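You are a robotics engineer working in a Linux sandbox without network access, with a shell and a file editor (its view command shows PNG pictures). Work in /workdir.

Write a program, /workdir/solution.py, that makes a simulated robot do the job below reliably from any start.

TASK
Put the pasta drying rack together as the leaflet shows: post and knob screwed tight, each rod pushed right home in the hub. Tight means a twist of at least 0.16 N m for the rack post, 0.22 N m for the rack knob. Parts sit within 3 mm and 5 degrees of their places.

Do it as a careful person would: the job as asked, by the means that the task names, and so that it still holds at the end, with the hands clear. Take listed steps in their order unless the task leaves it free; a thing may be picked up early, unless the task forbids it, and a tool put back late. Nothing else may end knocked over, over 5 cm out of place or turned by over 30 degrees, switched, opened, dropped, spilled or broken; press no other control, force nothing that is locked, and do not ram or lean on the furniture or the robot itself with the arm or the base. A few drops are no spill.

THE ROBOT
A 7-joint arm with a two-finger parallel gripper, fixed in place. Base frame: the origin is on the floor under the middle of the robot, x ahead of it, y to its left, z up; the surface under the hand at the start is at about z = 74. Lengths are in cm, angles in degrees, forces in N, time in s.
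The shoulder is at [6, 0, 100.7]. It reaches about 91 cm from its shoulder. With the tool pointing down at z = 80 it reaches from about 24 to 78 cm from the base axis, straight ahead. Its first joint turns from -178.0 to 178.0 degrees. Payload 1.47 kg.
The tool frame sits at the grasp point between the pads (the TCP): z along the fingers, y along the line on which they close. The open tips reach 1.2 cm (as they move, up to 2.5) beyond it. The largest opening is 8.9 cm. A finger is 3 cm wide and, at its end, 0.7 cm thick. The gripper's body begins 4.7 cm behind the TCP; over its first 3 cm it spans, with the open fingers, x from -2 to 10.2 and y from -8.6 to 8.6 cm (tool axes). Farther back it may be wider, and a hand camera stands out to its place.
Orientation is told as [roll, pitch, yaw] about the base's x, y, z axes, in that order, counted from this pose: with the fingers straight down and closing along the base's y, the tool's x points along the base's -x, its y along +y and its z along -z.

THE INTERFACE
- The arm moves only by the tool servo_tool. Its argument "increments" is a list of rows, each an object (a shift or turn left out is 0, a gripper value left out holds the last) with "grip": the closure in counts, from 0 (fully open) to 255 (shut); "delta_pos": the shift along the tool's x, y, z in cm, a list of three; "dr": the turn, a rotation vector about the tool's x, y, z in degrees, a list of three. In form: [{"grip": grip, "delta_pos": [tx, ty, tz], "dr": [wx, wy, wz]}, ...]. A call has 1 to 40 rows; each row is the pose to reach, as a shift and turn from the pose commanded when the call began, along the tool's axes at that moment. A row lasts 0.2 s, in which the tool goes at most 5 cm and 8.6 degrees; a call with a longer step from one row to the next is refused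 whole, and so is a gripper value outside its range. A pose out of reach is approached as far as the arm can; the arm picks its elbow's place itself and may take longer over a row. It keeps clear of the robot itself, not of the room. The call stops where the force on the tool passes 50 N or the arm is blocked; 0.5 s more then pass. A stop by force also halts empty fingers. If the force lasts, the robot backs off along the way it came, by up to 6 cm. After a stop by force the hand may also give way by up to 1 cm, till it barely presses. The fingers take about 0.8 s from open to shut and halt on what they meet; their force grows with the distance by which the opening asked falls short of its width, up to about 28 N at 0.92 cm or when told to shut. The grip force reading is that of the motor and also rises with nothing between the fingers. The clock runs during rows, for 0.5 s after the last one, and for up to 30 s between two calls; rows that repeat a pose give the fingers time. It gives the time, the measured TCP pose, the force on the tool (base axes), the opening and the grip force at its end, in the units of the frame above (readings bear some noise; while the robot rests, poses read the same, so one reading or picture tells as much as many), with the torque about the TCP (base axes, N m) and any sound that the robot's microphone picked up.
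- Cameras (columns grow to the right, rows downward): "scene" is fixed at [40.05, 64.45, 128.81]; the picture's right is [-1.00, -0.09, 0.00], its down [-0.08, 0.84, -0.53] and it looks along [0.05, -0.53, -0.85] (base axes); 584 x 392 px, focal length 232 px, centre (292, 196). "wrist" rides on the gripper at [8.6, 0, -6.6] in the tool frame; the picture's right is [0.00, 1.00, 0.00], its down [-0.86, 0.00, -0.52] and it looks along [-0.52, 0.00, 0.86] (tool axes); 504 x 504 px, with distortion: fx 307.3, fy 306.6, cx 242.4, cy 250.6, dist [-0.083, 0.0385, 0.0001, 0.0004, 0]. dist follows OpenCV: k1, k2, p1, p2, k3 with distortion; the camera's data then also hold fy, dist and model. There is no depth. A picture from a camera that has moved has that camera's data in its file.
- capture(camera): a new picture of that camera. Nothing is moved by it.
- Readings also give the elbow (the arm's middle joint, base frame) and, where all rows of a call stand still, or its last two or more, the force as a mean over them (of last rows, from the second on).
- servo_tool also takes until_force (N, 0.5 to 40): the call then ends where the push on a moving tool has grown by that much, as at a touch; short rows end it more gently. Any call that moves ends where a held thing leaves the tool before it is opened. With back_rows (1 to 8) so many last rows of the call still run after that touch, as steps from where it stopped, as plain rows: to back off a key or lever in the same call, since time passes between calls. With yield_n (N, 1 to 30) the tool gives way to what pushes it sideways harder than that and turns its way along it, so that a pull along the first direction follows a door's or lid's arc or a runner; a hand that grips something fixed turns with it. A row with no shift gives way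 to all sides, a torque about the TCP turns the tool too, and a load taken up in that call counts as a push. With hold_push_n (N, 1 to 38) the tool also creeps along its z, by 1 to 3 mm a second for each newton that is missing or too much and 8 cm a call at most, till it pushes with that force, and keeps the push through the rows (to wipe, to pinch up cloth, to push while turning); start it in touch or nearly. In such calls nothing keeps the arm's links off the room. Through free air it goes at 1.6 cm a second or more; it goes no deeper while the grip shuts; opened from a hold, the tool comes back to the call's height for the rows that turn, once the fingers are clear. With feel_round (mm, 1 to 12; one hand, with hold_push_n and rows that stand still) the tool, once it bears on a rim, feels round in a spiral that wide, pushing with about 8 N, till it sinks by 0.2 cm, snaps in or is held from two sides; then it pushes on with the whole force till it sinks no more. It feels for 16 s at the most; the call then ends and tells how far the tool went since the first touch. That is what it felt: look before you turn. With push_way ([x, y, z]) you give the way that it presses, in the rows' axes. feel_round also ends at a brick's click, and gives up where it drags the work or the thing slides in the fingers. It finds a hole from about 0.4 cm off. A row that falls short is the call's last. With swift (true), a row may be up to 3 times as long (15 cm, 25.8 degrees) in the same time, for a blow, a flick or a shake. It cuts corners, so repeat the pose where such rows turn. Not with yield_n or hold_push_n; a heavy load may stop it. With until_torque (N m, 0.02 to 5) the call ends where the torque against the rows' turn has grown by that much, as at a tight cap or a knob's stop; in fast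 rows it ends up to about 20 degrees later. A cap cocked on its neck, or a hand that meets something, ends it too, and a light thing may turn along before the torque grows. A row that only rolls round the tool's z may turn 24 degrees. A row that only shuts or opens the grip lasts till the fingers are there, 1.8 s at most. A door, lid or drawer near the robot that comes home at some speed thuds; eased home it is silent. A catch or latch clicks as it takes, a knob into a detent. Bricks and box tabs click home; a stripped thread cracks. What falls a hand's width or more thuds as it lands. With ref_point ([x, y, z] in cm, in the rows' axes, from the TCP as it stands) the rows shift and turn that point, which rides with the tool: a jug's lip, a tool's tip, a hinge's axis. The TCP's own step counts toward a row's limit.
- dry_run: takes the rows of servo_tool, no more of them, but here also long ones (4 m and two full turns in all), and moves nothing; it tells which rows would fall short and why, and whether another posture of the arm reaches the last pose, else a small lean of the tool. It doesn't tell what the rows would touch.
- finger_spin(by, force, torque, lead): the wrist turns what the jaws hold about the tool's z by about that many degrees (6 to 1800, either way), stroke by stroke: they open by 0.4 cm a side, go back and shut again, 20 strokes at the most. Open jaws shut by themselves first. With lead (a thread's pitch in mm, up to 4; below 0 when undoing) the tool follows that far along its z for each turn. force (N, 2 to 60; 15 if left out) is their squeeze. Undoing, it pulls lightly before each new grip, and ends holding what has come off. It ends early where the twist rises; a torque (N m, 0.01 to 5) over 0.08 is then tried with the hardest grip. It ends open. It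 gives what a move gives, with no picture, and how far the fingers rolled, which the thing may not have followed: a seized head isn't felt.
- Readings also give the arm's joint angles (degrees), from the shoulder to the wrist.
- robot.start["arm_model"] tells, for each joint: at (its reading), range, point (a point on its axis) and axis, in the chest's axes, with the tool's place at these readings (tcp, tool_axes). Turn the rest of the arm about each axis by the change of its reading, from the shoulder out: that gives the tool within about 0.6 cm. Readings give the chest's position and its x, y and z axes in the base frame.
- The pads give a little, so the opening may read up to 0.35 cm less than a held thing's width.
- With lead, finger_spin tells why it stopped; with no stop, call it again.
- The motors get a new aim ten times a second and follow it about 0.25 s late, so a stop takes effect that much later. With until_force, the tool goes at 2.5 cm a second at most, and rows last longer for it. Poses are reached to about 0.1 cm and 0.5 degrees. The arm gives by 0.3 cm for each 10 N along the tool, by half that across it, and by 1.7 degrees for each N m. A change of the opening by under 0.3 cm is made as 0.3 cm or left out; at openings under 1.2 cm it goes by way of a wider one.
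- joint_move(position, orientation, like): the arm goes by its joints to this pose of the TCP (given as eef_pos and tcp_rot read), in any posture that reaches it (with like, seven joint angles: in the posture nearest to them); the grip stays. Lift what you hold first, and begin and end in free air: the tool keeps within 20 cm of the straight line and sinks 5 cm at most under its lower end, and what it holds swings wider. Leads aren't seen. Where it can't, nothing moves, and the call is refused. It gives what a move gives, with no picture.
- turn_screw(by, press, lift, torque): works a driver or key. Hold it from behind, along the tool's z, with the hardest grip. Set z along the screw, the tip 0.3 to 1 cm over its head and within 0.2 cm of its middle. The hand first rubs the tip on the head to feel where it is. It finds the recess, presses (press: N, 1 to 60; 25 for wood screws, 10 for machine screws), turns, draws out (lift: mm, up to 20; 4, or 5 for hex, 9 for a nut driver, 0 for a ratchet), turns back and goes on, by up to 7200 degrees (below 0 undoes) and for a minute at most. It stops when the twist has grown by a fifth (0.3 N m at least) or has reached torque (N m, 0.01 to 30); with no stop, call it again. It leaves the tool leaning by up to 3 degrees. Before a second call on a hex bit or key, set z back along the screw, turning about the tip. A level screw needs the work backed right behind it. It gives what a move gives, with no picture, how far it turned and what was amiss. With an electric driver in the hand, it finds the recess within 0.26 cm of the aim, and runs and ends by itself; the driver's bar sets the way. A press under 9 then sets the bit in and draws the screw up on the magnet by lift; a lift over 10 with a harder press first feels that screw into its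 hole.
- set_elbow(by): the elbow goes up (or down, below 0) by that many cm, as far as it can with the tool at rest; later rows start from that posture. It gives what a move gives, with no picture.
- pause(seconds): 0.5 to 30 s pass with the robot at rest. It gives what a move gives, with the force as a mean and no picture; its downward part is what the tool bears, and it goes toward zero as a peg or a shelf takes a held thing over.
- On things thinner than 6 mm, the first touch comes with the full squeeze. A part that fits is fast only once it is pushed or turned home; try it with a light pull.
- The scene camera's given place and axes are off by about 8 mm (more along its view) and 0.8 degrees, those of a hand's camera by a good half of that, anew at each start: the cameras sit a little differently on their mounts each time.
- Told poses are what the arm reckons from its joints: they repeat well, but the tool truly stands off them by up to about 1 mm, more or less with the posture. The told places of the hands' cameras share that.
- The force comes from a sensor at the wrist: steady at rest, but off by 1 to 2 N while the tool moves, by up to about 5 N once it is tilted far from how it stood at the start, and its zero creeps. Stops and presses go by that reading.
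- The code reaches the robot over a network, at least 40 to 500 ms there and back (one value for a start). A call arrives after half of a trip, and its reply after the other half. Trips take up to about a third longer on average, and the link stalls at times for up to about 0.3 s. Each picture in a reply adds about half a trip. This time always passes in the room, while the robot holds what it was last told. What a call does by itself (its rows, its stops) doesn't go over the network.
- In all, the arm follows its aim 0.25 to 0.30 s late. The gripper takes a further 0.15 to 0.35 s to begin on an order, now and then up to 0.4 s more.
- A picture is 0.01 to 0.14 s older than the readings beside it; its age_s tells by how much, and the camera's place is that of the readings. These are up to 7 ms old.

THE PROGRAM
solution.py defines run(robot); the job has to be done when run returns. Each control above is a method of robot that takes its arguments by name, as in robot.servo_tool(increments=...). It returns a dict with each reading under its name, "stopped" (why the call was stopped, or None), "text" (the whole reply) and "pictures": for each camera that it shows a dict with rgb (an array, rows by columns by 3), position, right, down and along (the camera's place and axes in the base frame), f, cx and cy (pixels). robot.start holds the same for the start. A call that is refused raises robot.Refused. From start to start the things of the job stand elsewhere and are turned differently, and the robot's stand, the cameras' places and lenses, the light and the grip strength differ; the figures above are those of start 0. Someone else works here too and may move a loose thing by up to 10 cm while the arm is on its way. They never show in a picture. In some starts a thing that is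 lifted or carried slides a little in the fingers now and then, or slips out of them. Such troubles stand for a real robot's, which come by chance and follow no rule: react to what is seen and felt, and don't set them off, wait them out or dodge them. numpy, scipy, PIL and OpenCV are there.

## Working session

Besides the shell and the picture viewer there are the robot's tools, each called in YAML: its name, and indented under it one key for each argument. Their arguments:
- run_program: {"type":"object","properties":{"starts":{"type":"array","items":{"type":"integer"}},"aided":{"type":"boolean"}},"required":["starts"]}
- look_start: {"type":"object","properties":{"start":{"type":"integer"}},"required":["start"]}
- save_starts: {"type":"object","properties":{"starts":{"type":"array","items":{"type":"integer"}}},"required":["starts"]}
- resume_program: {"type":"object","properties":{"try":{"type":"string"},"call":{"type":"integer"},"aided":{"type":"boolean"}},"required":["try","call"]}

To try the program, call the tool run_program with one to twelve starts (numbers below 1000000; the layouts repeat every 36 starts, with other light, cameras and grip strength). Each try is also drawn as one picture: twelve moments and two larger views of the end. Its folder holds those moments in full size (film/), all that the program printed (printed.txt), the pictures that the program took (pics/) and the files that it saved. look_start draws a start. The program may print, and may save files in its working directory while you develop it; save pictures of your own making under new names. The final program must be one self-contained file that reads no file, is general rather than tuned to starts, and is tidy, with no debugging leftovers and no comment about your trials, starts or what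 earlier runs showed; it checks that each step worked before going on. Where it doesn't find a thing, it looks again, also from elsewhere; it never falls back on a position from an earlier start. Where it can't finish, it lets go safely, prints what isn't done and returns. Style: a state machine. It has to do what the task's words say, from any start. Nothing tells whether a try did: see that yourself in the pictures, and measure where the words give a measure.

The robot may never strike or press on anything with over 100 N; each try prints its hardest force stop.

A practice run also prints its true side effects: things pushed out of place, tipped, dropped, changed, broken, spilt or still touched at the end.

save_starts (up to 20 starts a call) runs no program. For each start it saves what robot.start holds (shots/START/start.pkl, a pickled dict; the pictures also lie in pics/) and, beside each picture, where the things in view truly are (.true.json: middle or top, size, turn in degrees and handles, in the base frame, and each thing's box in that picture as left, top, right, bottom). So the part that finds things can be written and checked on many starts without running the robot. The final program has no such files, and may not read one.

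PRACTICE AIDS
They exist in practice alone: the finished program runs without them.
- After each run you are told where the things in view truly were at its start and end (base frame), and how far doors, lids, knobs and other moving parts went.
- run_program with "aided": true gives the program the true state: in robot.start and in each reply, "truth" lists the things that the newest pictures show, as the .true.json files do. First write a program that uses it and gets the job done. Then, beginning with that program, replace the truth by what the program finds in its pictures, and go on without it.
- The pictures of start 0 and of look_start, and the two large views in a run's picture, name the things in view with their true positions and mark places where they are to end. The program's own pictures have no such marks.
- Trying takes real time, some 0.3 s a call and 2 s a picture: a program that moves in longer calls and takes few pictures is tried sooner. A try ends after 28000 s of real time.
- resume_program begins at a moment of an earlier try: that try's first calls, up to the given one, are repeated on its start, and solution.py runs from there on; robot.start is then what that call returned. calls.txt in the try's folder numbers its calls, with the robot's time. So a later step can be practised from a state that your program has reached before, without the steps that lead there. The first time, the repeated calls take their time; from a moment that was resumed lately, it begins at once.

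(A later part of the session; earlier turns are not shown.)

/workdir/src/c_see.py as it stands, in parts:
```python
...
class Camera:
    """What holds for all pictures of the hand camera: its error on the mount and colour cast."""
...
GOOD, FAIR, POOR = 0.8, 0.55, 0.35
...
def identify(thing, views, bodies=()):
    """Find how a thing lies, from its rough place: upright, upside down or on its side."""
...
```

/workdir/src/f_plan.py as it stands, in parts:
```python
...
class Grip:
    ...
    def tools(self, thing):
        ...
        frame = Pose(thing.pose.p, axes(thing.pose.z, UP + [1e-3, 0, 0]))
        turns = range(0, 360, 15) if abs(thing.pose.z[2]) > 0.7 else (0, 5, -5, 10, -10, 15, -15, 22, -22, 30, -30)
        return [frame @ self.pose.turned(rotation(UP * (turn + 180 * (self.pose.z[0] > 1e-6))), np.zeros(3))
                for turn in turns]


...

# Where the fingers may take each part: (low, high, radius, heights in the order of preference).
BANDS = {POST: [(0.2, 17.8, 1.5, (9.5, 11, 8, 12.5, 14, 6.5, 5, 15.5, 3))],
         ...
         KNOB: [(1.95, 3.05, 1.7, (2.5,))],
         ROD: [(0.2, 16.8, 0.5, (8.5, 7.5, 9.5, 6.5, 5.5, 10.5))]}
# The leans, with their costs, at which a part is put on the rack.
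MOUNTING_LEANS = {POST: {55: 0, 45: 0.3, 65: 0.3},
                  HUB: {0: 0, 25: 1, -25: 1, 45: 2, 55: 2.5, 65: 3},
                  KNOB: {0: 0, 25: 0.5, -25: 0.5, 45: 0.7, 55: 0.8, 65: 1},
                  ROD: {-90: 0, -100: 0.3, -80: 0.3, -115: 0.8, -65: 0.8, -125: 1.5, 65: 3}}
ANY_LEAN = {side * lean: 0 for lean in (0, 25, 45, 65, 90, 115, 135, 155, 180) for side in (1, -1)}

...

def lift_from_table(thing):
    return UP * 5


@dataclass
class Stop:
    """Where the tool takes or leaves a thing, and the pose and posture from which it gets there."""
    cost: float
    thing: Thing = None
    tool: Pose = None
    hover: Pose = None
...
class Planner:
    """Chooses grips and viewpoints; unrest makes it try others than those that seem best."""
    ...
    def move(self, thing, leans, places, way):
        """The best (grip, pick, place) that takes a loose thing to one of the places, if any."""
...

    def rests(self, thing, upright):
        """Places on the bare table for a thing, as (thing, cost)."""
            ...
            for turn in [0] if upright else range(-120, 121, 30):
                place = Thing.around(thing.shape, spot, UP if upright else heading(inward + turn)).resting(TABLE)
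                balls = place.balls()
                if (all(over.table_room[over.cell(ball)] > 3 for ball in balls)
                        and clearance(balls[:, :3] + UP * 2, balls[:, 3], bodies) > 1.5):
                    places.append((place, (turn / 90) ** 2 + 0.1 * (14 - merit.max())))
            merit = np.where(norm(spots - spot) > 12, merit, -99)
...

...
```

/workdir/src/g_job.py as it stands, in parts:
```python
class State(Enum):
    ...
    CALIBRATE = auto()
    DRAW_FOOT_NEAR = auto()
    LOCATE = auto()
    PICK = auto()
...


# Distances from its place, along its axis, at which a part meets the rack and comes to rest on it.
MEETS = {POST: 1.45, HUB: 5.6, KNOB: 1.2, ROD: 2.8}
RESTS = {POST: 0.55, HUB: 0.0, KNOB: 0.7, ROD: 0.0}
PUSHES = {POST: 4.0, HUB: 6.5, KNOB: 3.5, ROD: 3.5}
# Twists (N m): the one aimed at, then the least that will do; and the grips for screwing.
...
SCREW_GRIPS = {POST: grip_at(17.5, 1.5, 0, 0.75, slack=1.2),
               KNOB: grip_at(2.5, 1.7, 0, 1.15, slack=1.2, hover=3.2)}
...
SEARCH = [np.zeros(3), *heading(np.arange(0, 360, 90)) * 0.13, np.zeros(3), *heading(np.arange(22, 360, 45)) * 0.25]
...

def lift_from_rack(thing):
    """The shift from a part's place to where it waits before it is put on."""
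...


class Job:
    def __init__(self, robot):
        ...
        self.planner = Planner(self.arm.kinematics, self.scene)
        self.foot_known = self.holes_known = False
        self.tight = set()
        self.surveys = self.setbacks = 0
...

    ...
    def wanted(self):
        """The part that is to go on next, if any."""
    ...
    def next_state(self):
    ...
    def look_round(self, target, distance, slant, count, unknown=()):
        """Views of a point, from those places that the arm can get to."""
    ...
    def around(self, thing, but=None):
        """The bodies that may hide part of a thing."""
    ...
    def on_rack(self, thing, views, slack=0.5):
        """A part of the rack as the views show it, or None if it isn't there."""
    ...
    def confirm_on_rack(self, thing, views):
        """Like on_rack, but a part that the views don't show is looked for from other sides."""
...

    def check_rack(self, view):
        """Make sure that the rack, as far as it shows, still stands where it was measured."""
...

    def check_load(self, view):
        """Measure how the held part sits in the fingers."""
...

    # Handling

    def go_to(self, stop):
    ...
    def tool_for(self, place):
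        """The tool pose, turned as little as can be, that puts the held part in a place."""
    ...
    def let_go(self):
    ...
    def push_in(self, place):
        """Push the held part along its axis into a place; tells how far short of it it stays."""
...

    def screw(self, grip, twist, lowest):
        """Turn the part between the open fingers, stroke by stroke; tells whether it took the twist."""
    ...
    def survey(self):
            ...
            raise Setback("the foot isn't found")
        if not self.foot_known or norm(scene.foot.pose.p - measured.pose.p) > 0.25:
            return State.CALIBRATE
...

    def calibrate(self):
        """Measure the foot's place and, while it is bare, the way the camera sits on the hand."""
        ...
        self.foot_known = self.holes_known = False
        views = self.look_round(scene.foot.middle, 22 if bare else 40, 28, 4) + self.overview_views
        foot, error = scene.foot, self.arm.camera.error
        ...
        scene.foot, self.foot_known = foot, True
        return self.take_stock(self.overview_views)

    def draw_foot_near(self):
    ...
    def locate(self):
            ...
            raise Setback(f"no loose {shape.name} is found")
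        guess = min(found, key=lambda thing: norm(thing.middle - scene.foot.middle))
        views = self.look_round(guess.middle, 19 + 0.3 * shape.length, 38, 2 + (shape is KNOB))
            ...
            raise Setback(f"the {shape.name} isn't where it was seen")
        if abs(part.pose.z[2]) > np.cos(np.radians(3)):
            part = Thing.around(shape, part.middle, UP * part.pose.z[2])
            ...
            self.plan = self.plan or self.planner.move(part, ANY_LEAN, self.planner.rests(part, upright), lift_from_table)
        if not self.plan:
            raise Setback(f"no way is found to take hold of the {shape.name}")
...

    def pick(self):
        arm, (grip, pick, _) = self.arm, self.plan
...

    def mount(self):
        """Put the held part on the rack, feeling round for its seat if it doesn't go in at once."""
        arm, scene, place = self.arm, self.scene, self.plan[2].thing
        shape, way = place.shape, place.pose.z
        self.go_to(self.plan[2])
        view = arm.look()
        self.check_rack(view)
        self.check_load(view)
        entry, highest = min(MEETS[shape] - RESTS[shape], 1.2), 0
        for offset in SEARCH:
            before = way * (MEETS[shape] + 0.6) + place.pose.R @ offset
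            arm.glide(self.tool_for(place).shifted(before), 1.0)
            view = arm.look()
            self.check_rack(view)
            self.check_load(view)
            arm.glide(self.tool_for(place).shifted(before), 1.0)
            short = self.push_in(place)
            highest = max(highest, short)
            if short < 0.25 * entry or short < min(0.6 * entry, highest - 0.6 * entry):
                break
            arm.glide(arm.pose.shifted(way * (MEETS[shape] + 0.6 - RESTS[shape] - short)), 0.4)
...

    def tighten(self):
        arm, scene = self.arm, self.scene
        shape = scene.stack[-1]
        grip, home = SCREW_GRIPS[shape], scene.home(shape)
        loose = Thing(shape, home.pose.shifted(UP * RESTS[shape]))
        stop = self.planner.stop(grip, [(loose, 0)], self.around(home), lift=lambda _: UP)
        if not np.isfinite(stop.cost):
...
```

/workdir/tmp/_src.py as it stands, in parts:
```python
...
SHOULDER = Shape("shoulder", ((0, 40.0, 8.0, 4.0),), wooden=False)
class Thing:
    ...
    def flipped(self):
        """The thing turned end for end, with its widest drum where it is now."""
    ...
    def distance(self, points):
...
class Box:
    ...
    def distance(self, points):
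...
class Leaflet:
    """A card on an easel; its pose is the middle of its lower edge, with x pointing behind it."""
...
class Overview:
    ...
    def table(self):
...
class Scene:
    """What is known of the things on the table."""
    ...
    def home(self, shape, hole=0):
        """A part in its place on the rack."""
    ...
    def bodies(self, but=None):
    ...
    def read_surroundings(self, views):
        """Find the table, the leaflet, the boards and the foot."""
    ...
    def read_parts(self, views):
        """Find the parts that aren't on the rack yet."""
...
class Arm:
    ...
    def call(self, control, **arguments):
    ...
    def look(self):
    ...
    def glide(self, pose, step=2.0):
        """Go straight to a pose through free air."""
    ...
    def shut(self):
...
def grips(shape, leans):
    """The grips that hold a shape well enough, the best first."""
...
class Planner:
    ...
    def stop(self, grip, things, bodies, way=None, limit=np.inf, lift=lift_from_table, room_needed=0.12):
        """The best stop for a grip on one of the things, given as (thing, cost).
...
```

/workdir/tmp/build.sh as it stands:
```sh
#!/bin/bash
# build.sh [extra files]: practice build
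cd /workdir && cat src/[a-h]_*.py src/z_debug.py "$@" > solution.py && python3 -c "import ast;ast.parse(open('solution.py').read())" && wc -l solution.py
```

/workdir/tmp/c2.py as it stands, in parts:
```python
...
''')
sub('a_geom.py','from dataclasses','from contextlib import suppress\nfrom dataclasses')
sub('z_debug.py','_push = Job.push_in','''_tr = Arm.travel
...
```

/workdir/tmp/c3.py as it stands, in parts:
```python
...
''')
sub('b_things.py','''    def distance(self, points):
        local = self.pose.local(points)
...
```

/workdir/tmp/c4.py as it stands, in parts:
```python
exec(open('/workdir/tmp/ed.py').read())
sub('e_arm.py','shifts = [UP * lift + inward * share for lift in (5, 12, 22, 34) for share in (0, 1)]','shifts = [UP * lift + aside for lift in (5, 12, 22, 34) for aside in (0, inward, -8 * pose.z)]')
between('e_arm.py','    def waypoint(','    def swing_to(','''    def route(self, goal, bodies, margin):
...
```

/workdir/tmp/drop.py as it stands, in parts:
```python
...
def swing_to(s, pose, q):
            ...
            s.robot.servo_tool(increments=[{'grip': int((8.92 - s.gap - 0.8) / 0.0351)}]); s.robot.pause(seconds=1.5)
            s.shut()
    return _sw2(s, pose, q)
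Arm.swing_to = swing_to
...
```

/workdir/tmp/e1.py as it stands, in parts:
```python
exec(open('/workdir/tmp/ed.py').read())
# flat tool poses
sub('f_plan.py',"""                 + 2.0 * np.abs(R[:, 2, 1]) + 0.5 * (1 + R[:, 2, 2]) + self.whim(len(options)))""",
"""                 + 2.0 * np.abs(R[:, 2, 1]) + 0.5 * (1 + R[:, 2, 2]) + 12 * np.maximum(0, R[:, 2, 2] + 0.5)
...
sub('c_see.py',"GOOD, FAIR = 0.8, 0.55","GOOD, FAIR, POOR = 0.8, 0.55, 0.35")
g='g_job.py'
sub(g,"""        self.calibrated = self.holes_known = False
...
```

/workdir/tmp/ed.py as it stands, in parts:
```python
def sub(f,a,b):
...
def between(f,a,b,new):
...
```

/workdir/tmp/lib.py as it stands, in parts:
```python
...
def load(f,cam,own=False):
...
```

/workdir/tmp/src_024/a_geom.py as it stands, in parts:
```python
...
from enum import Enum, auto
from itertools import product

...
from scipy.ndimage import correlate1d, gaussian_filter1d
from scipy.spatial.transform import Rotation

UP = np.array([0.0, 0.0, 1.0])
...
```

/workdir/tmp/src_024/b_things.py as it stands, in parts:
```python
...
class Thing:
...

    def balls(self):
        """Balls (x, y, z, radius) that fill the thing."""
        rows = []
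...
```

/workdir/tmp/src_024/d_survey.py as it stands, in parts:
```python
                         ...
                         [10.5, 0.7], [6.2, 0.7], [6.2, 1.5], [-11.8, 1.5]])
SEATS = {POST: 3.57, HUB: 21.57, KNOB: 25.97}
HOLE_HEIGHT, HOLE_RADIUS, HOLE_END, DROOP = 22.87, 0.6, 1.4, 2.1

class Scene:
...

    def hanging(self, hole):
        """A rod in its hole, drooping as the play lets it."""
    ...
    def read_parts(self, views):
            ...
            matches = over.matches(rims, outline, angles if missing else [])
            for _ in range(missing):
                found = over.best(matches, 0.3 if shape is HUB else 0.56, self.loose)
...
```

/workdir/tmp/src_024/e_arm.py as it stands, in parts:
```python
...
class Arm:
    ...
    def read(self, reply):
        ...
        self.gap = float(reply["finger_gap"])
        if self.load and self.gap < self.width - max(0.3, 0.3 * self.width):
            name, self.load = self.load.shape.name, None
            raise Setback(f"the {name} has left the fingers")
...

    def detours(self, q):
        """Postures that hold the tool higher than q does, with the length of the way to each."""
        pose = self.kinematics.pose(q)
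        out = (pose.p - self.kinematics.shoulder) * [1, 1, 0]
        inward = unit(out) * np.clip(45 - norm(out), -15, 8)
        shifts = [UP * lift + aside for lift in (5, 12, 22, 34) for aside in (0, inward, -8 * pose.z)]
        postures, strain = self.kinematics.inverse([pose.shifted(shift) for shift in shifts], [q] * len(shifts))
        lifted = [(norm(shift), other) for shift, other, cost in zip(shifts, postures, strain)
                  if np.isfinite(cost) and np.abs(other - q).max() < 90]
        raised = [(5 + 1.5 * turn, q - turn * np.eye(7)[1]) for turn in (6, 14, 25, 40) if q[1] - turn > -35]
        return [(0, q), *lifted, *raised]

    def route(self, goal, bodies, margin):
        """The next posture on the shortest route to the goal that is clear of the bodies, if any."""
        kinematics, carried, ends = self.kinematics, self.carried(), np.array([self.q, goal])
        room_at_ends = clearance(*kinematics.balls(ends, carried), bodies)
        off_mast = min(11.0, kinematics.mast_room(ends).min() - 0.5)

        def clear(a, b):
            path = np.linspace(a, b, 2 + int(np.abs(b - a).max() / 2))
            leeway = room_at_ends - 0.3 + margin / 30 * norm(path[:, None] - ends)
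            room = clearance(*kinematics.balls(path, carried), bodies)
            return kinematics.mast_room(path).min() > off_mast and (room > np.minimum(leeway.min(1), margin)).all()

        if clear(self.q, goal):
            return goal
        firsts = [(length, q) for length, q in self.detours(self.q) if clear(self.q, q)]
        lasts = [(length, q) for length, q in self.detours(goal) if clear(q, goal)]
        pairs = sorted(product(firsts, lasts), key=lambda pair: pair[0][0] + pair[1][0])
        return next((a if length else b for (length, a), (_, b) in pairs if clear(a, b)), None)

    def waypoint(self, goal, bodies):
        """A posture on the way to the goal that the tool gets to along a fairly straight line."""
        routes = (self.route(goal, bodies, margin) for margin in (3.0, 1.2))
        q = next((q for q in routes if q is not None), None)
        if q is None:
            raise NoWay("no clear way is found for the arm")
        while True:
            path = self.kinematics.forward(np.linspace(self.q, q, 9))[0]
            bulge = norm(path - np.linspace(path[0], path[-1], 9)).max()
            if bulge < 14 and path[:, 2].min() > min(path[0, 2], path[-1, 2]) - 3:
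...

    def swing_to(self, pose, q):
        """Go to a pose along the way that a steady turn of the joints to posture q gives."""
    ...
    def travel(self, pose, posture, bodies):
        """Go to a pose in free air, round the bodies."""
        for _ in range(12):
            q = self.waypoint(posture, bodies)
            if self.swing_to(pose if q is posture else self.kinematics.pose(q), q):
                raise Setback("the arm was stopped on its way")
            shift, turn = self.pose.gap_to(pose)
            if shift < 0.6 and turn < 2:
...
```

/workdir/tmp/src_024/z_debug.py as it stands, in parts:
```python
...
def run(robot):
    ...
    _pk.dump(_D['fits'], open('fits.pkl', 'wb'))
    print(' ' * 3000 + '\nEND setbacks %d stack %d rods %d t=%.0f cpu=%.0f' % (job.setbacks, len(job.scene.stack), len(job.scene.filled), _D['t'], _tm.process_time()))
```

```bash
cd /workdir; cat > tmp/e2.py <<'E'
exec(open('/workdir/tmp/ed.py').read())
sub('a_geom.py',"from scipy.spatial.transform","from scipy.sparse.csgraph import dijkstra\nfrom scipy.spatial.transform")
a='e_arm.py'
sub(a,"""        if self.load and self.gap < self.width - max(0.3, 0.3 * self.width):
""","""        slipped = "left the tool" in str(reply.get("stopped")) or self.gap < self.width - max(0.3, 0.3 * self.width)
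        if self.load and slipped:
""")
between(a,"    def detours(self, q):","    def swing_to",'''    def detours(self, q):
        """Postures that hold the tool higher than q does, or off to a side."""
        pose = self.kinematics.pose(q)
        outward = bearing(pose.p - self.kinematics.shoulder)
        shifts = [UP * lift + aside for lift in (5, 12, 22, 34) for aside in (0, -8 * pose.z, -12 * heading(outward))]
        shifts += [UP * lift + heading(outward + turn) * reach
                   for turn in range(0, 360, 60) for lift, reach in ((2, 9), (6, 18), (24, 18))]
        postures, strain = self.kinematics.inverse([pose.shifted(shift) for shift in shifts], [q] * len(shifts))
        raised = [q - turn * np.eye(7)[1] for turn in (6, 14, 25, 40) if q[1] - turn > -35]
        return [*postures[np.isfinite(strain) & (np.abs(postures - q).max(1) < 90)], *raised]

    def route(self, goal, bodies, margin):
        """The postures along the shortest route to the goal that is clear of the bodies, if any."""
        kinematics, carried, ends = self.kinematics, self.carried(), np.array([self.q, goal])
        room_at_ends = clearance(*kinematics.balls(ends, carried), bodies)
        off_mast = min(11.0, kinematics.mast_room(ends).min() - 0.5)

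        @cache
        def clear(a, b):
            path = np.linspace(nodes[a], nodes[b], 2 + int(np.abs(nodes[b] - nodes[a]).max() / 2))
            leeway = room_at_ends - 0.3 + margin / 30 * norm(path[:, None] - ends)
            room = clearance(*kinematics.balls(path, carried), bodies)
            return kinematics.mast_room(path).min() > off_mast and (room > np.minimum(leeway.min(1), margin)).all()

        nodes = np.array([*ends, *self.detours(self.q), *self.detours(goal)])
        lengths = 12 + norm((nodes[:, None] - nodes) * [1, 1, 0.6, 0.7, 0.3, 0.3, 0.2])
        lengths[[k for k in range(2, len(nodes)) if not clear(k, k)]] = np.inf
        while True:
            total, towards_goal = dijkstra(lengths, indices=1, return_predecessors=True)
            if not np.isfinite(total[0]):
                return None
            path = [0]
            while path[-1] != 1:
                path.append(towards_goal[path[-1]])
            blocked = [(a, b) for a, b in zip(path, path[1:]) if not clear(min(a, b), max(a, b))]
            if not blocked:
                return nodes[path]
            for a, b in blocked:
                lengths[a, b] = lengths[b, a] = np.inf

    def legs(self, a, b):
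        """The postures that cut the way from a to b into legs on which the tool goes fairly straight."""
        path = self.kinematics.forward(np.linspace(a, b, 9))[0]
        bulge = norm(path - np.linspace(path[0], path[-1], 9)).max()
        if bulge < 14 and path[:, 2].min() > min(path[0, 2], path[-1, 2]) - 3:
            return [b]
        return self.legs(a, (a + b) / 2) + self.legs((a + b) / 2, b)

    def waypoints(self, goal, bodies):
        for margin in (3.0, 1.2):
            path = self.route(goal, bodies, margin)
            if path is not None:
                return [q for a, b in zip(path, path[1:]) for q in self.legs(a, b)]
        raise NoWay("no clear way is found for the arm")

''')
between(a,"        for _ in range(12):\n            q = self.waypoint","            shift, turn =",'''        for _ in range(5):
            waypoints = self.waypoints(posture, bodies)
            for q in waypoints:
                if self.swing_to(pose if q is waypoints[-1] else self.kinematics.pose(q), q):
                    raise Setback("the arm was stopped on its way")
                if np.abs(self.q - q).max() > 12:
                    break
''')
sub('a_geom.py',"from itertools import product","from functools import cache\nfrom itertools import product")
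f='f_plan.py'
sub(f,"(8.5, 7.5, 9.5, 6.5, 5.5, 10.5))]}","(8.5, 7.5, 9.5, 6.5, 5.5, 10.5, 12.5, 4, 14.5, 2))]}")
sub(f,"for lean in (0, 25, 45, 65, 90, 115, 135, 155, 180)","for lean in (0, 25, 40, 55, 70, 90, 115, 130, 155, 180)")
sub(f,"KNOB: {0: 0, 25: 0.5, -25: 0.5, 45: 0.7, 55: 0.8, 65: 1},","KNOB: {0: 0, 25: 0.5, -25: 0.5, 45: 2, 55: 2.5},")
sub(f,"""                place = Thing.around(thing.shape, spot, UP if upright else heading(inward + turn)).resting(TABLE)
""","""                place = Thing.around(thing.shape, spot, UP if upright else heading(inward + turn))
                place = place.resting(TABLE + 1.5 * (thing.shape is ROD))
""")
sub(f,"places.append((place, (turn / 90) ** 2 + 0.1 * (14 - merit.max())))","places.append((place, abs(abs(turn) - 60) / 60 + 0.1 * (14 - merit.max())))")
sub('b_things.py',"    def balls(self):\n        \"\"\"Balls (x, y, z, radius) that fill the thing",'''    def settled(self):
        """The thing set plumb, or level on the table or a board, where it is so but for a hair."""
        axis, slope = self.pose.z, np.degrees(np.arcsin(abs(self.pose.z[2]) - 1e-9))
        if slope > 87:
            return Thing.around(self.shape, self.middle, UP * axis[2])
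        level = Thing.around(self.shape, self.middle, axis * [1, 1, 0])
        floors = [floor for floor in (TABLE, BOARD) if slope < 1.8 and abs(level.lowest() - floor) < 0.3]
        return level.resting(floors[0]) if floors else self

    def balls(self):
        \"\"\"Balls (x, y, z, radius) that fill the thing''')
g='g_job.py'
between(g,"        if abs(part.pose.z[2]) > np.cos(np.radians(3)):","        if not self.plan:",'''        scene.loose[scene.loose.index(guess)] = self.part = part = part.settled()

        self.hole = None
        if shape is ROD:
            empty = [hole for hole in range(6) if hole not in scene.filled]
            self.hole = max(empty, key=lambda hole: norm(scene.home(ROD, hole).middle - part.middle))
        self.plan, self.mounting = self.planner.next_move(part, scene.home(shape, self.hole))
''')
between(g,"def lift_from_rack(thing):","class Job:","")
between(g,"# Distances from its place","PUSHES =","")
sub(f,"def lift_from_table(thing):\n    return UP * 5\n",'''def lift_from_table(thing):
    return UP * 5


def lift_from_rack(thing):
    """The shift from a part's place to where it waits before it is put on."""
    if thing.shape is ROD:
        return thing.pose.z * (MEETS[ROD] + 1.2) + UP * 3
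    return UP * (MEETS[thing.shape] + 3)
''')
sub(f,"# Where the fingers may take each part",'''# Distances from its place, along its axis, at which a part meets the rack and comes to rest on it.
MEETS = {POST: 1.45, HUB: 5.6, KNOB: 1.2, ROD: 2.8}
RESTS = {POST: 0.55, HUB: 0.0, KNOB: 0.7, ROD: 0.0}
# Where the fingers may take each part''')
sub(f,"    def rests(self, thing, upright):",'''    def next_move(self, thing, home):
        """The move that brings a part a step nearer its home, and whether it takes it right there.

        A hub or knob that lies on its side is first stood upright, and one that stands upside down
        is first laid on its side. What can't be mounted from where it lies is laid on the bare table.
        """
        if thing.shape in (POST, ROD):
            aims = ["home", "side"]
        elif thing.pose.z[2] > 0.7:
            aims = ["home", "upright", "side"]
        else:
            aims = ["upright", "home", "side"] if thing.pose.z[2] > -0.5 else ["side"]
        for aim in aims:
            if aim == "home":
                plan = self.move(thing, MOUNTING_LEANS[thing.shape], [(home, 0)], lift_from_rack)
            else:
                plan = self.move(thing, ANY_LEAN, self.rests(thing, aim == "upright"), lift_from_table)
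            if plan:
                return plan, aim == "home"
        return None, False

    def rests(self, thing, upright):''')
E
python3 tmp/e2.py; cat > tmp/pl.py <<'E'
# pl.py run start call : replay planning of a LOCATE offline
exec(open('/workdir/tmp/lib.py').read())
import re
SH={s.name:s for s in (FOOT,POST,HUB,KNOB,ROD,CUP)}
START=pickle.load(open(sorted(glob.glob('/workdir/shots/*/start.pkl'))[0],'rb'))
class Rb: start=START
def scene_at(run,vn):
    F=pickle.load(open(f'/workdir/runs/{run}/fits.pkl','rb'))
    sv=[f for f in F if f[1]=='SURVEY' and f[4][0]=='foot' and f[2][-1]<vn][-1]
    cam=Camera(); vs=[load(f'/workdir/runs/{run}/v{n:03d}.pkl',cam,True) for n in sv[2]]
    arm=Arm(Rb); sc=Scene(arm.kinematics.shoulder); cam.cast=cam.cast.copy()
    tr={}
    for v in vs:
        for x in v.truth: tr[(x['name'],tuple(np.round(x['centre'])))]=x
    tr=list(tr.values())
    sc.read_surroundings(vs)
    sc.stack=[s for s,n in ((POST,'rack post'),(HUB,'rack hub'),(KNOB,'rack knob')) if any(x['name']==n and x['centre'][2]>88 for x in tr)]
    hub=[x for x in tr if x['name']=='rack hub']; sc.hole_bearing=hub[0]['yaw']%60 if hub else 0
    sc.filled={int(round((bearing(np.array(x['centre'])-sc.foot.pose.p)-sc.hole_bearing)/60))%6 for x in tr if x['name']=='drying rod' and x['centre'][2]>95}
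    sc.read_surroundings(vs); sc.read_parts(vs)
    return arm,sc,F
def try_part(arm,sc,part,say=True):
    pl=Planner(arm.kinematics,sc); hole=None
    if part.shape is ROD: hole=max([h for h in range(6) if h not in sc.filled],key=lambda h:norm(sc.home(ROD,h).middle-part.middle))
    t=time.time(); plan,m=pl.next_move(part,sc.home(part.shape,hole)); t=time.time()-t
    if not plan:
        print('  NONE %.1fs'%t,part.middle,part.pose.z,'r %.1f'%norm((part.middle-sc.foot.middle)[:2]),len(sc.filled)); return None
    g,a,b=plan; s='  %s grip %s lean %.0f cost %.1f %.1f %.1f %.1fs'%('mount' if m else 'aside',g.pose.p,np.degrees(np.arctan2(-g.pose.z[0],-g.pose.z[2])),g.cost,a.cost,b.cost,t)
    arm.load=None; arm.gap=g.opening; arm.q=np.array([0,0,0,90,0,60,0.]); ok=True
    for k in (0,1):
        t=time.time()
        try: s+=' route %d (%.1fs)'%(len(arm.waypoints((a,b)[k].posture,sc.bodies(but=part if k else None))),time.time()-t)
        except NoWay: s+=' NOWAY%d (%.1fs)'%(k,time.time()-t); ok=False
        arm.q=arm.kinematics.inverse([a.tool.shifted(UP*5)],[a.posture])[0][0]; arm.gap=g.width; arm.load=a.thing.carried(a.tool.inverse())
    if say or not ok: print(s,part.middle,'r %.1f'%norm((part.middle-sc.foot.middle)[:2]),len(sc.filled))
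    return plan if ok else None
if __name__=='__main__':
  for a in sys.argv[1:]:
    run,vn=a.split(':'); vn=int(vn); arm,sc,F=scene_at(run,vn)
    f=[f for f in F if f[0]=='identify' and f[2][-1]==vn][-1]; part=Thing(SH[f[4][0]],Pose(*f[4][1:])).settled()
    sc.loose=[t for t in sc.loose if norm(t.middle-part.middle)>2 and t.support>.5]+[part]
    print(a,len(sc.loose),len(sc.stack),sc.filled); try_part(arm,sc,part)
E
python3 tmp/pl.py 025_start5:87 025_start14:108 025_start21:95 025_start23:129 025_start33:78 025_start7:39 025_start23:39 025_start7:32
```

```text
025_start5:87 4 3 {3, 4}
  NONE 5.0s [74.04  2.11 78.34] [0.99 0.1  0.02] r 10.4 2
025_start14:108 4 3 {4, 5}
  NONE 9.9s [69.3   6.47 77.05] [-0.94  0.11  0.32] r 11.5 2
025_start21:95 3 3 {3, 4, 5}
  NONE 5.1s [27.59 -1.26 74.5 ] [-0.99  0.16 -0.  ] r 20.3 3
025_start23:129 6 3 set()
  NONE 4.2s [35.79 21.58 75.4 ] [-0.96  0.27  0.  ] r 29.2 0
025_start33:78 5 3 set()
  mount grip [-1.34  0.    8.5 ] lean -90 cost 0.0 0.1 0.1 0.1s route 1 (0.1s) route 3 (0.6s) [53.26 -3.61 76.96] r 12.2 0
025_start7:39 10 0 set()
  aside grip [1.47 0.   2.59] lean 115 cost 0.3 0.5 0.6 5.1s route 1 (0.1s) route 1 (0.1s) [46.17 -2.62 75.67] r 23.2 0
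025_start23:39 10 0 set()
  aside grip [-2.16  0.    3.15] lean -55 cost 1.3 1.8 1.9 2.9s route 2 (0.0s) route 3 (0.1s) [ 29.56 -46.59  75.74] r 50.7 0
025_start7:32 9 0 set()
  aside grip [1.64 0.   0.96] lean 115 cost 1.2 2.6 0.3 2.5s route 1 (0.0s) route 2 (0.1s) [ 43.14 -13.78  75.92] r 34.3 0
```

```bash
cd /workdir; sed -n '/SURVEY call 24[0-9]/,/no way/p' runs/025_start33/printed.txt | grep -v "  jm" | cut -c1-130 | head -14; cat > tmp/pl2.py <<'E'
__name__='x'; exec(open('/workdir/tmp/pl.py').read())
for a in sys.argv[1:]:
    run,vn=a.split(':'); vn=int(vn); arm,sc,F=scene_at(run,vn)
    f=[f for f in F if f[0]=='identify' and f[2][-1]==vn][-1]; part=Thing(SH[f[4][0]],Pose(*f[4][1:])).settled()
    sc.loose=[t for t in sc.loose if norm(t.middle-part.middle)>2 and t.support>.5]+[part]
    pl=Planner(arm.kinematics,sc); B=sc.bodies(but=part); R=pl.rests(part,False)
    print(a,'rests',len(R),[(t.middle.round(),round(t.support,2)) for t in sc.loose], sc.leaflet and sc.leaflet.pose.p)
    G=grips(ROD,ANY_LEAN); n=0
    for g in G:
        s=pl.stop(g,[(part,0),(part.flipped(),0)],B)
        if np.isfinite(s.cost):
            n+=1
            if n<4: print('   pick',g.pose.p,'lean %.0f'%np.degrees(np.arctan2(-g.pose.z[0],-g.pose.z[2])),round(s.cost,1),'place',pl.stop(g,R,B,lift_from_table).cost)
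    print('   ',n,'of',len(G))
E
python3 tmp/pl2.py 025_start5:87 025_start14:108 025_start21:95 025_start23:129
```

```text
SURVEY call 245 t=586 cpu=35
    fit foot v76 s0.96 [50.55  8.29 76.5 ] tilt 0.0 az 91.8 err [ 0.05  0.09 -0.  ] tilt 0
    track knob v76 s0.90 [ 50.48   8.27 101.69] tilt 0.0 az -57.7 err [-0.02  0.07 -0.11] tilt 0
    identify rod v76 s0.89 [58.1  37.26 76.31] tilt 88.9 az 26.6 err [ 0.1   0.16 -0.29] tilt 90 yaw 117
    identify rod v76 s0.87 [56.32 40.81 76.42] tilt 89.6 az 26.8 err [ 0.12  0.11 -0.18] tilt 90 yaw 117
    identify rod v76 s0.93 [54.5  44.37 76.44] tilt 90.5 az 27.0 err [ 0.1   0.17 -0.16] tilt 90 yaw 117
    identify rod v76 s0.97 [52.7  47.94 76.41] tilt 91.0 az 27.1 err [ 0.1   0.14 -0.19] tilt 90 yaw 117
    identify rod v76 s0.87 [53.3  -3.63 76.88] tilt 71.9 az 96.8 err [ 0.1  -0.03 -0.12] tilt 108 yaw 65
    identify rod v76 s0.87 [53.3  -3.62 76.89] tilt 71.9 az 96.8 err [ 0.1  -0.02 -0.11] tilt 108 yaw 65
LOCATE call 258 t=604 cpu=40
    identify rod v78 s0.91 [53.26 -3.61 76.96] tilt 72.6 az 96.7 err [ 0.06 -0.01 -0.04] tilt 108 yaw 65
LOCATE: no way is found to take hold of the rod
025_start5:87 rests 7 [(array([51., 47., 77.]), 0.98), (array([51., 51., 76.]), 0.98), (array([50., 43., 77.]), 1.0), (array([74.,  2., 78.]), 0.0)] [80.   3.6 74. ]
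    0 of 1166
025_start14:108 rests 8 [(array([50., 49., 76.]), 0.97), (array([51., 46., 76.]), 0.94), (array([52., 42., 76.]), 0.94), (array([69.,  6., 77.]), 0.0)] [77.3 11.4 74. ]
    0 of 1166
025_start21:95 rests 9 [(array([43., 54., 76.]), 0.96), (array([42., 58., 76.]), 0.84), (array([28., -1., 74.]), 0.0)] [68.9  6.  74. ]
    0 of 1166
025_start23:129 rests 14 [(array([39., 39., 77.]), 0.91), (array([38., 35., 77.]), 0.83), (array([36., 31., 76.]), 0.82), (array([35., 27., 76.]), 0.78), (array([34., 24., 77.]), 0.75), (array([36., 22., 75.]), 0.0)] [64.7  4.2 74. ]
    0 of 1166
```

```bash
cd /workdir; cat > tmp/e3.py <<'E'
exec(open('/workdir/tmp/ed.py').read())
d='d_survey.py'
between(d,"            for _ in range(missing):",None,'''            found, taken = [], list(self.loose)
            for _ in range(missing + 2):
                match = over.best(matches, 0.3 if shape is HUB else 0.56, taken)
                if not match or sum(thing.support > FAIR for thing in found) == missing:
                    break
                guess = Thing.around(shape, match.p, match.x if len(angles) > 1 else UP)
                thing = identify(guess, views, self.tall())
                if all(other.distance(thing.middle) > 0 for other in self.loose + found):
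                    found.append(thing)
                taken += [guess, thing]
            self.loose += sorted(found, key=lambda thing: -thing.support)[:missing]
''')
sub(d,'''    def hanging(self, hole):''','''    def left(self, shape, hole=0):
        """A part as it rests on the rack when it has been put on and let go."""
        return self.hanging(hole) if shape is ROD else Thing(shape, self.home(shape).pose.shifted(UP * RESTS[shape]))

    def hanging(self, hole):''')
f='f_plan.py'
between(f,"# Distances from its place","# Where the fingers may","")
sub(d,"SEATS = {POST: 3.57, HUB: 21.57, KNOB: 25.97}\n","""# Heights of the parts' places over the table; then the distances from its place, along its axis,
# at which a part meets the rack and at which it comes to rest before it is screwed down.
SEATS = {POST: 3.57, HUB: 21.57, KNOB: 25.97}
MEETS = {POST: 1.45, HUB: 5.6, KNOB: 1.2, ROD: 2.8}
RESTS = {POST: 0.55, HUB: 0.0, KNOB: 0.7, ROD: 0.0}
""")
sub(f,"""        turns = range(0, 360, 15) if abs(thing.pose.z[2]) > 0.7 else (0, 5, -5, 10, -10, 15, -15, 22, -22, 30, -30)
""","""        turns = range(0, 360, 15)
        if abs(thing.pose.z[2]) < 0.7:
            turns = (-50, -40, -30, -20, -12, -6, 0, 6, 12, 20, 30, 40, 50)
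""")
g='g_job.py'
sub(g,"    DRAW_FOOT_NEAR = auto()\n","    TAKE_STOCK = auto()\n    DRAW_FOOT_NEAR = auto()\n")
between(g,"        if not self.foot_known or norm(scene.foot.pose.p","    def calibrate(self):",'''        self.foot_known = self.foot_known and norm(scene.foot.pose.p - measured.pose.p) < 0.25
        if self.foot_known:
            scene.foot = measured
        self.read_rack(views)
        return State.TAKE_STOCK if self.foot_known else State.CALIBRATE

''')
sub(g,"        self.foot_known = self.holes_known = False\n        views = self.look_round(scene.foot.middle","        views = self.look_round(scene.foot.middle")
sub(g,"""        return self.take_stock(self.overview_views)
""",'''        return State.TAKE_STOCK

    def take_stock(self):
        """Find the parts that are still loose."""
        self.scene.read_parts(self.overview_views)
        return self.next_state()
''')
sub(g,"    def check_rack(self, view):",'''    def read_rack(self, views):
        """Find out which parts the rack bears; one may have come off, or have fallen into its place."""
        scene, stack = self.scene, self.scene.stack
        scene.loose = []
        while stack and not scene.filled and not self.on_rack(scene.home(stack[-1]), views):
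            self.tight.discard(stack.pop())
        if KNOB in stack:
            scene.filled = {hole for hole in range(6) if self.on_rack(scene.hanging(hole), views)}
        elif self.on_rack(scene.left(self.wanted()), views):
            stack.append(self.wanted())
        self.holes_known = bool(scene.filled)

    def check_rack(self, view):''')
between(g,"        guess = min(found, key=lambda thing","    def pick(self):",'''        for guess in sorted(found, key=lambda thing: (thing.support < FAIR, norm(thing.middle - scene.foot.middle))):
            views = self.look_round(guess.middle, 19 + 0.3 * shape.length, 38, 2 + (shape is KNOB))
            part = identify(guess, views, self.around(guess))
            if part.support < FAIR or part.lowest() < TABLE - 0.5:
                raise Setback(f"the {shape.name} isn't where it was seen")
            scene.loose[scene.loose.index(guess)] = self.part = part.settled()
            empty = [hole for hole in range(6) if hole not in scene.filled]
            self.hole = max(empty, key=lambda hole: norm(scene.home(ROD, hole).middle - part.middle))
            self.plan, self.mounting = self.planner.next_move(self.part, scene.home(shape, self.hole))
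            if self.plan:
                return State.PICK
        raise Setback(f"no way is found to take hold of the {shape.name}")

''')
between(g,"    def mount(self):","    def tighten(self):",'''    def mount(self):
        """Put the held part on the rack."""
        arm, scene, place = self.arm, self.scene, self.plan[2].thing
        shape = place.shape
        self.go_to(self.plan[2])
        try:
            self.seat(place)
        except Setback:
            arm.glide(arm.pose.shifted(3 * place.pose.z), 0.7)
            raise
        self.let_go()
        if shape is ROD:
            scene.filled.add(self.hole)
        else:
            scene.stack.append(shape)
        if not self.confirm_on_rack(scene.left(shape, self.hole), [arm.look()]):
            raise Setback(f"the {shape.name} isn't seen on the rack")
        return self.next_state()

''')
sub(g,"    def screw(self, grip",'''    def seat(self, place):
        """Bring the held part into its place, feeling round for it if it doesn't go in at once."""
        arm, shape, way = self.arm, place.shape, place.pose.z
        entry, highest = min(MEETS[shape] - RESTS[shape], 1.2), 0
        self.check_rack_and_load()
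        for offset in SEARCH:
            before = way * (MEETS[shape] + 0.6) + place.pose.R @ offset
            arm.glide(self.tool_for(place).shifted(before), 1.0)
            self.check_rack_and_load()
            arm.glide(self.tool_for(place).shifted(before), 1.0)
            short = self.push_in(place)
            highest = max(highest, short)
            if short < 0.25 * entry or short < min(0.6 * entry, highest - 0.6 * entry):
                return
            arm.glide(arm.pose.shifted(way * (MEETS[shape] + 0.6 - RESTS[shape] - short)), 0.4)
        raise Setback(f"the {shape.name} doesn't go into its seat")

    def screw(self, grip''')
sub(g,"    # Handling\n",'''    def check_rack_and_load(self):
        view = self.arm.look()
        self.check_rack(view)
        self.check_load(view)

    # Handling
''')
sub(g,"""        grip, home = SCREW_GRIPS[shape], scene.home(shape)
        loose = Thing(shape, home.pose.shifted(UP * RESTS[shape]))
""","""        grip, home, loose = SCREW_GRIPS[shape], scene.home(shape), scene.left(shape)
""")
E
python3 tmp/e3.py; python3 tmp/pl.py 025_start5:87 025_start14:108 025_start21:95 025_start33:78
cat > tmp/nw.py <<'E'
__name__='x'; exec(open('/workdir/tmp/pl.py').read())
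SH['shoulder']=SHOULDER
def unpack(b):
    if b[0]=='leaflet': return Leaflet(Pose(*b[1:]))
    if b[0]=='box': return Box(Pose(b[1],b[2]),-b[3],b[3])
    return Thing(SH[b[0]],Pose(*b[1:]))
for f in sys.argv[1:]:
    D=pickle.load(open(f,'rb')); arm=Arm(Rb); arm.q=D['q0']; arm.carried=lambda:D['carried']; B=[unpack(b) for b in D['bodies']]; t=time.time()
    try: W=arm.waypoints(D['q'],B); print(f,'%.1fs'%(time.time()-t),[arm.kinematics.pose(q).p.round().astype(int).tolist() for q in [arm.q,*W]])
    except NoWay: print(f,'NOWAY %.1fs'%(time.time()-t),clearance(*arm.kinematics.balls(np.array([D['q0'],D['q']]),D['carried']),B))
E
python3 tmp/nw.py runs/025_start{21,23,7}/noway*.pkl runs/025_start34/noway434.pkl
```

```text
025_start5:87 4 3 {3, 4}
  mount grip [-1.34  0.    7.5 ] lean -90 cost 0.1 3.2 2.7 4.3s route 1 (0.1s) route 3 (0.1s) [74.04  2.11 78.34] r 10.4 2
025_start14:108 4 3 {4, 5}
  mount grip [-1.98  0.   15.42] lean -65 cost 3.5 3.4 2.1 6.5s route 3 (0.3s) route 3 (0.2s) [69.3   6.47 77.05] r 11.5 2
025_start21:95 3 3 {3, 4, 5}
  NONE 5.8s [27.59 -1.26 74.5 ] [-0.99  0.16 -0.  ] r 20.3 3
025_start33:78 5 3 set()
  mount grip [-1.34  0.    8.5 ] lean -90 cost 0.0 0.1 0.1 0.1s route 1 (0.1s) route 3 (1.0s) [53.26 -3.61 76.96] r 12.2 0
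runs/025_start21/noway464.pkl 1.9s [[30, 11, 83], [32, 19, 97], [29, -7, 107], [37, -10, 105], [37, -10, 83]]
runs/025_start23/noway538.pkl 0.2s [[39, -12, 91], [27, -22, 90], [40, -9, 84]]
runs/025_start23/noway568.pkl 0.4s [[39, -7, 83], [33, -14, 85], [39, -7, 105], [53, 11, 114], [55, 12, 102]]
runs/025_start7/noway681.pkl 0.2s [[67, 30, 83], [59, 35, 85], [54, 37, 103], [54, 28, 101]]
runs/025_start7/noway713.pkl 0.2s [[67, 30, 83], [59, 35, 85], [54, 37, 103], [54, 28, 101]]
runs/025_start7/noway758.pkl 0.2s [[67, 30, 83], [59, 35, 85], [46, 32, 103], [54, 27, 101]]
runs/025_start7/noway790.pkl 0.2s [[66, 30, 83], [59, 35, 85], [54, 36, 104], [54, 27, 102]]
runs/025_start34/noway434.pkl 0.2s [[46, 11, 83], [39, 18, 85], [62, 23, 103], [68, 17, 101]]
```

```bash
cd /workdir; python3 - <<'E'
s=open('tmp/drop.py').read()
s=s.replace("            s.shut()\n","            s.load = None; s.call('pause', seconds=0.5); raise Setback('dropped on purpose')\n")
open('tmp/drop.py','w').write(s)
s=open('src/z_debug.py').read()
s=s.replace("print(' ' * 3000 + '\\nEND","print('.\\n' * 40 + 'END")
open('src/z_debug.py','w').write(s)
E
grep -n "END setbacks" src/z_debug.py | cut -c1-80; cat > tmp/s2.sh <<'E'
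#!/bin/bash
python3 /workdir/tmp/sm.py "$@" | grep -v "on purpose" | cut -c1-120 | awk '{k=$0; sub(/\[[A-Z_0-9]+\]/,"",k); if(k==p){n++} else {if(n)print "      (+"n")"; n=0; print}; p=k} END{if(n)print "      (+"n")"}'
E
chmod +x tmp/s2.sh; sed -i "s/print('.\\\\n' \* 40 + 'END/print(' ' * 3000 + '\\\\nEND/" src/z_debug.py; grep -n "END setbacks" src/z_debug.py | cut -c1-80; tmp/build.sh tmp/drop.py
```

```text
96:    print('.\n' * 40 + 'END setbacks %d stack %d rods %d t=%.0f cpu=%.0f' % (
96:    print(' ' * 3000 + '\nEND setbacks %d stack %d rods %d t=%.0f cpu=%.0f' %
1772 solution.py
```

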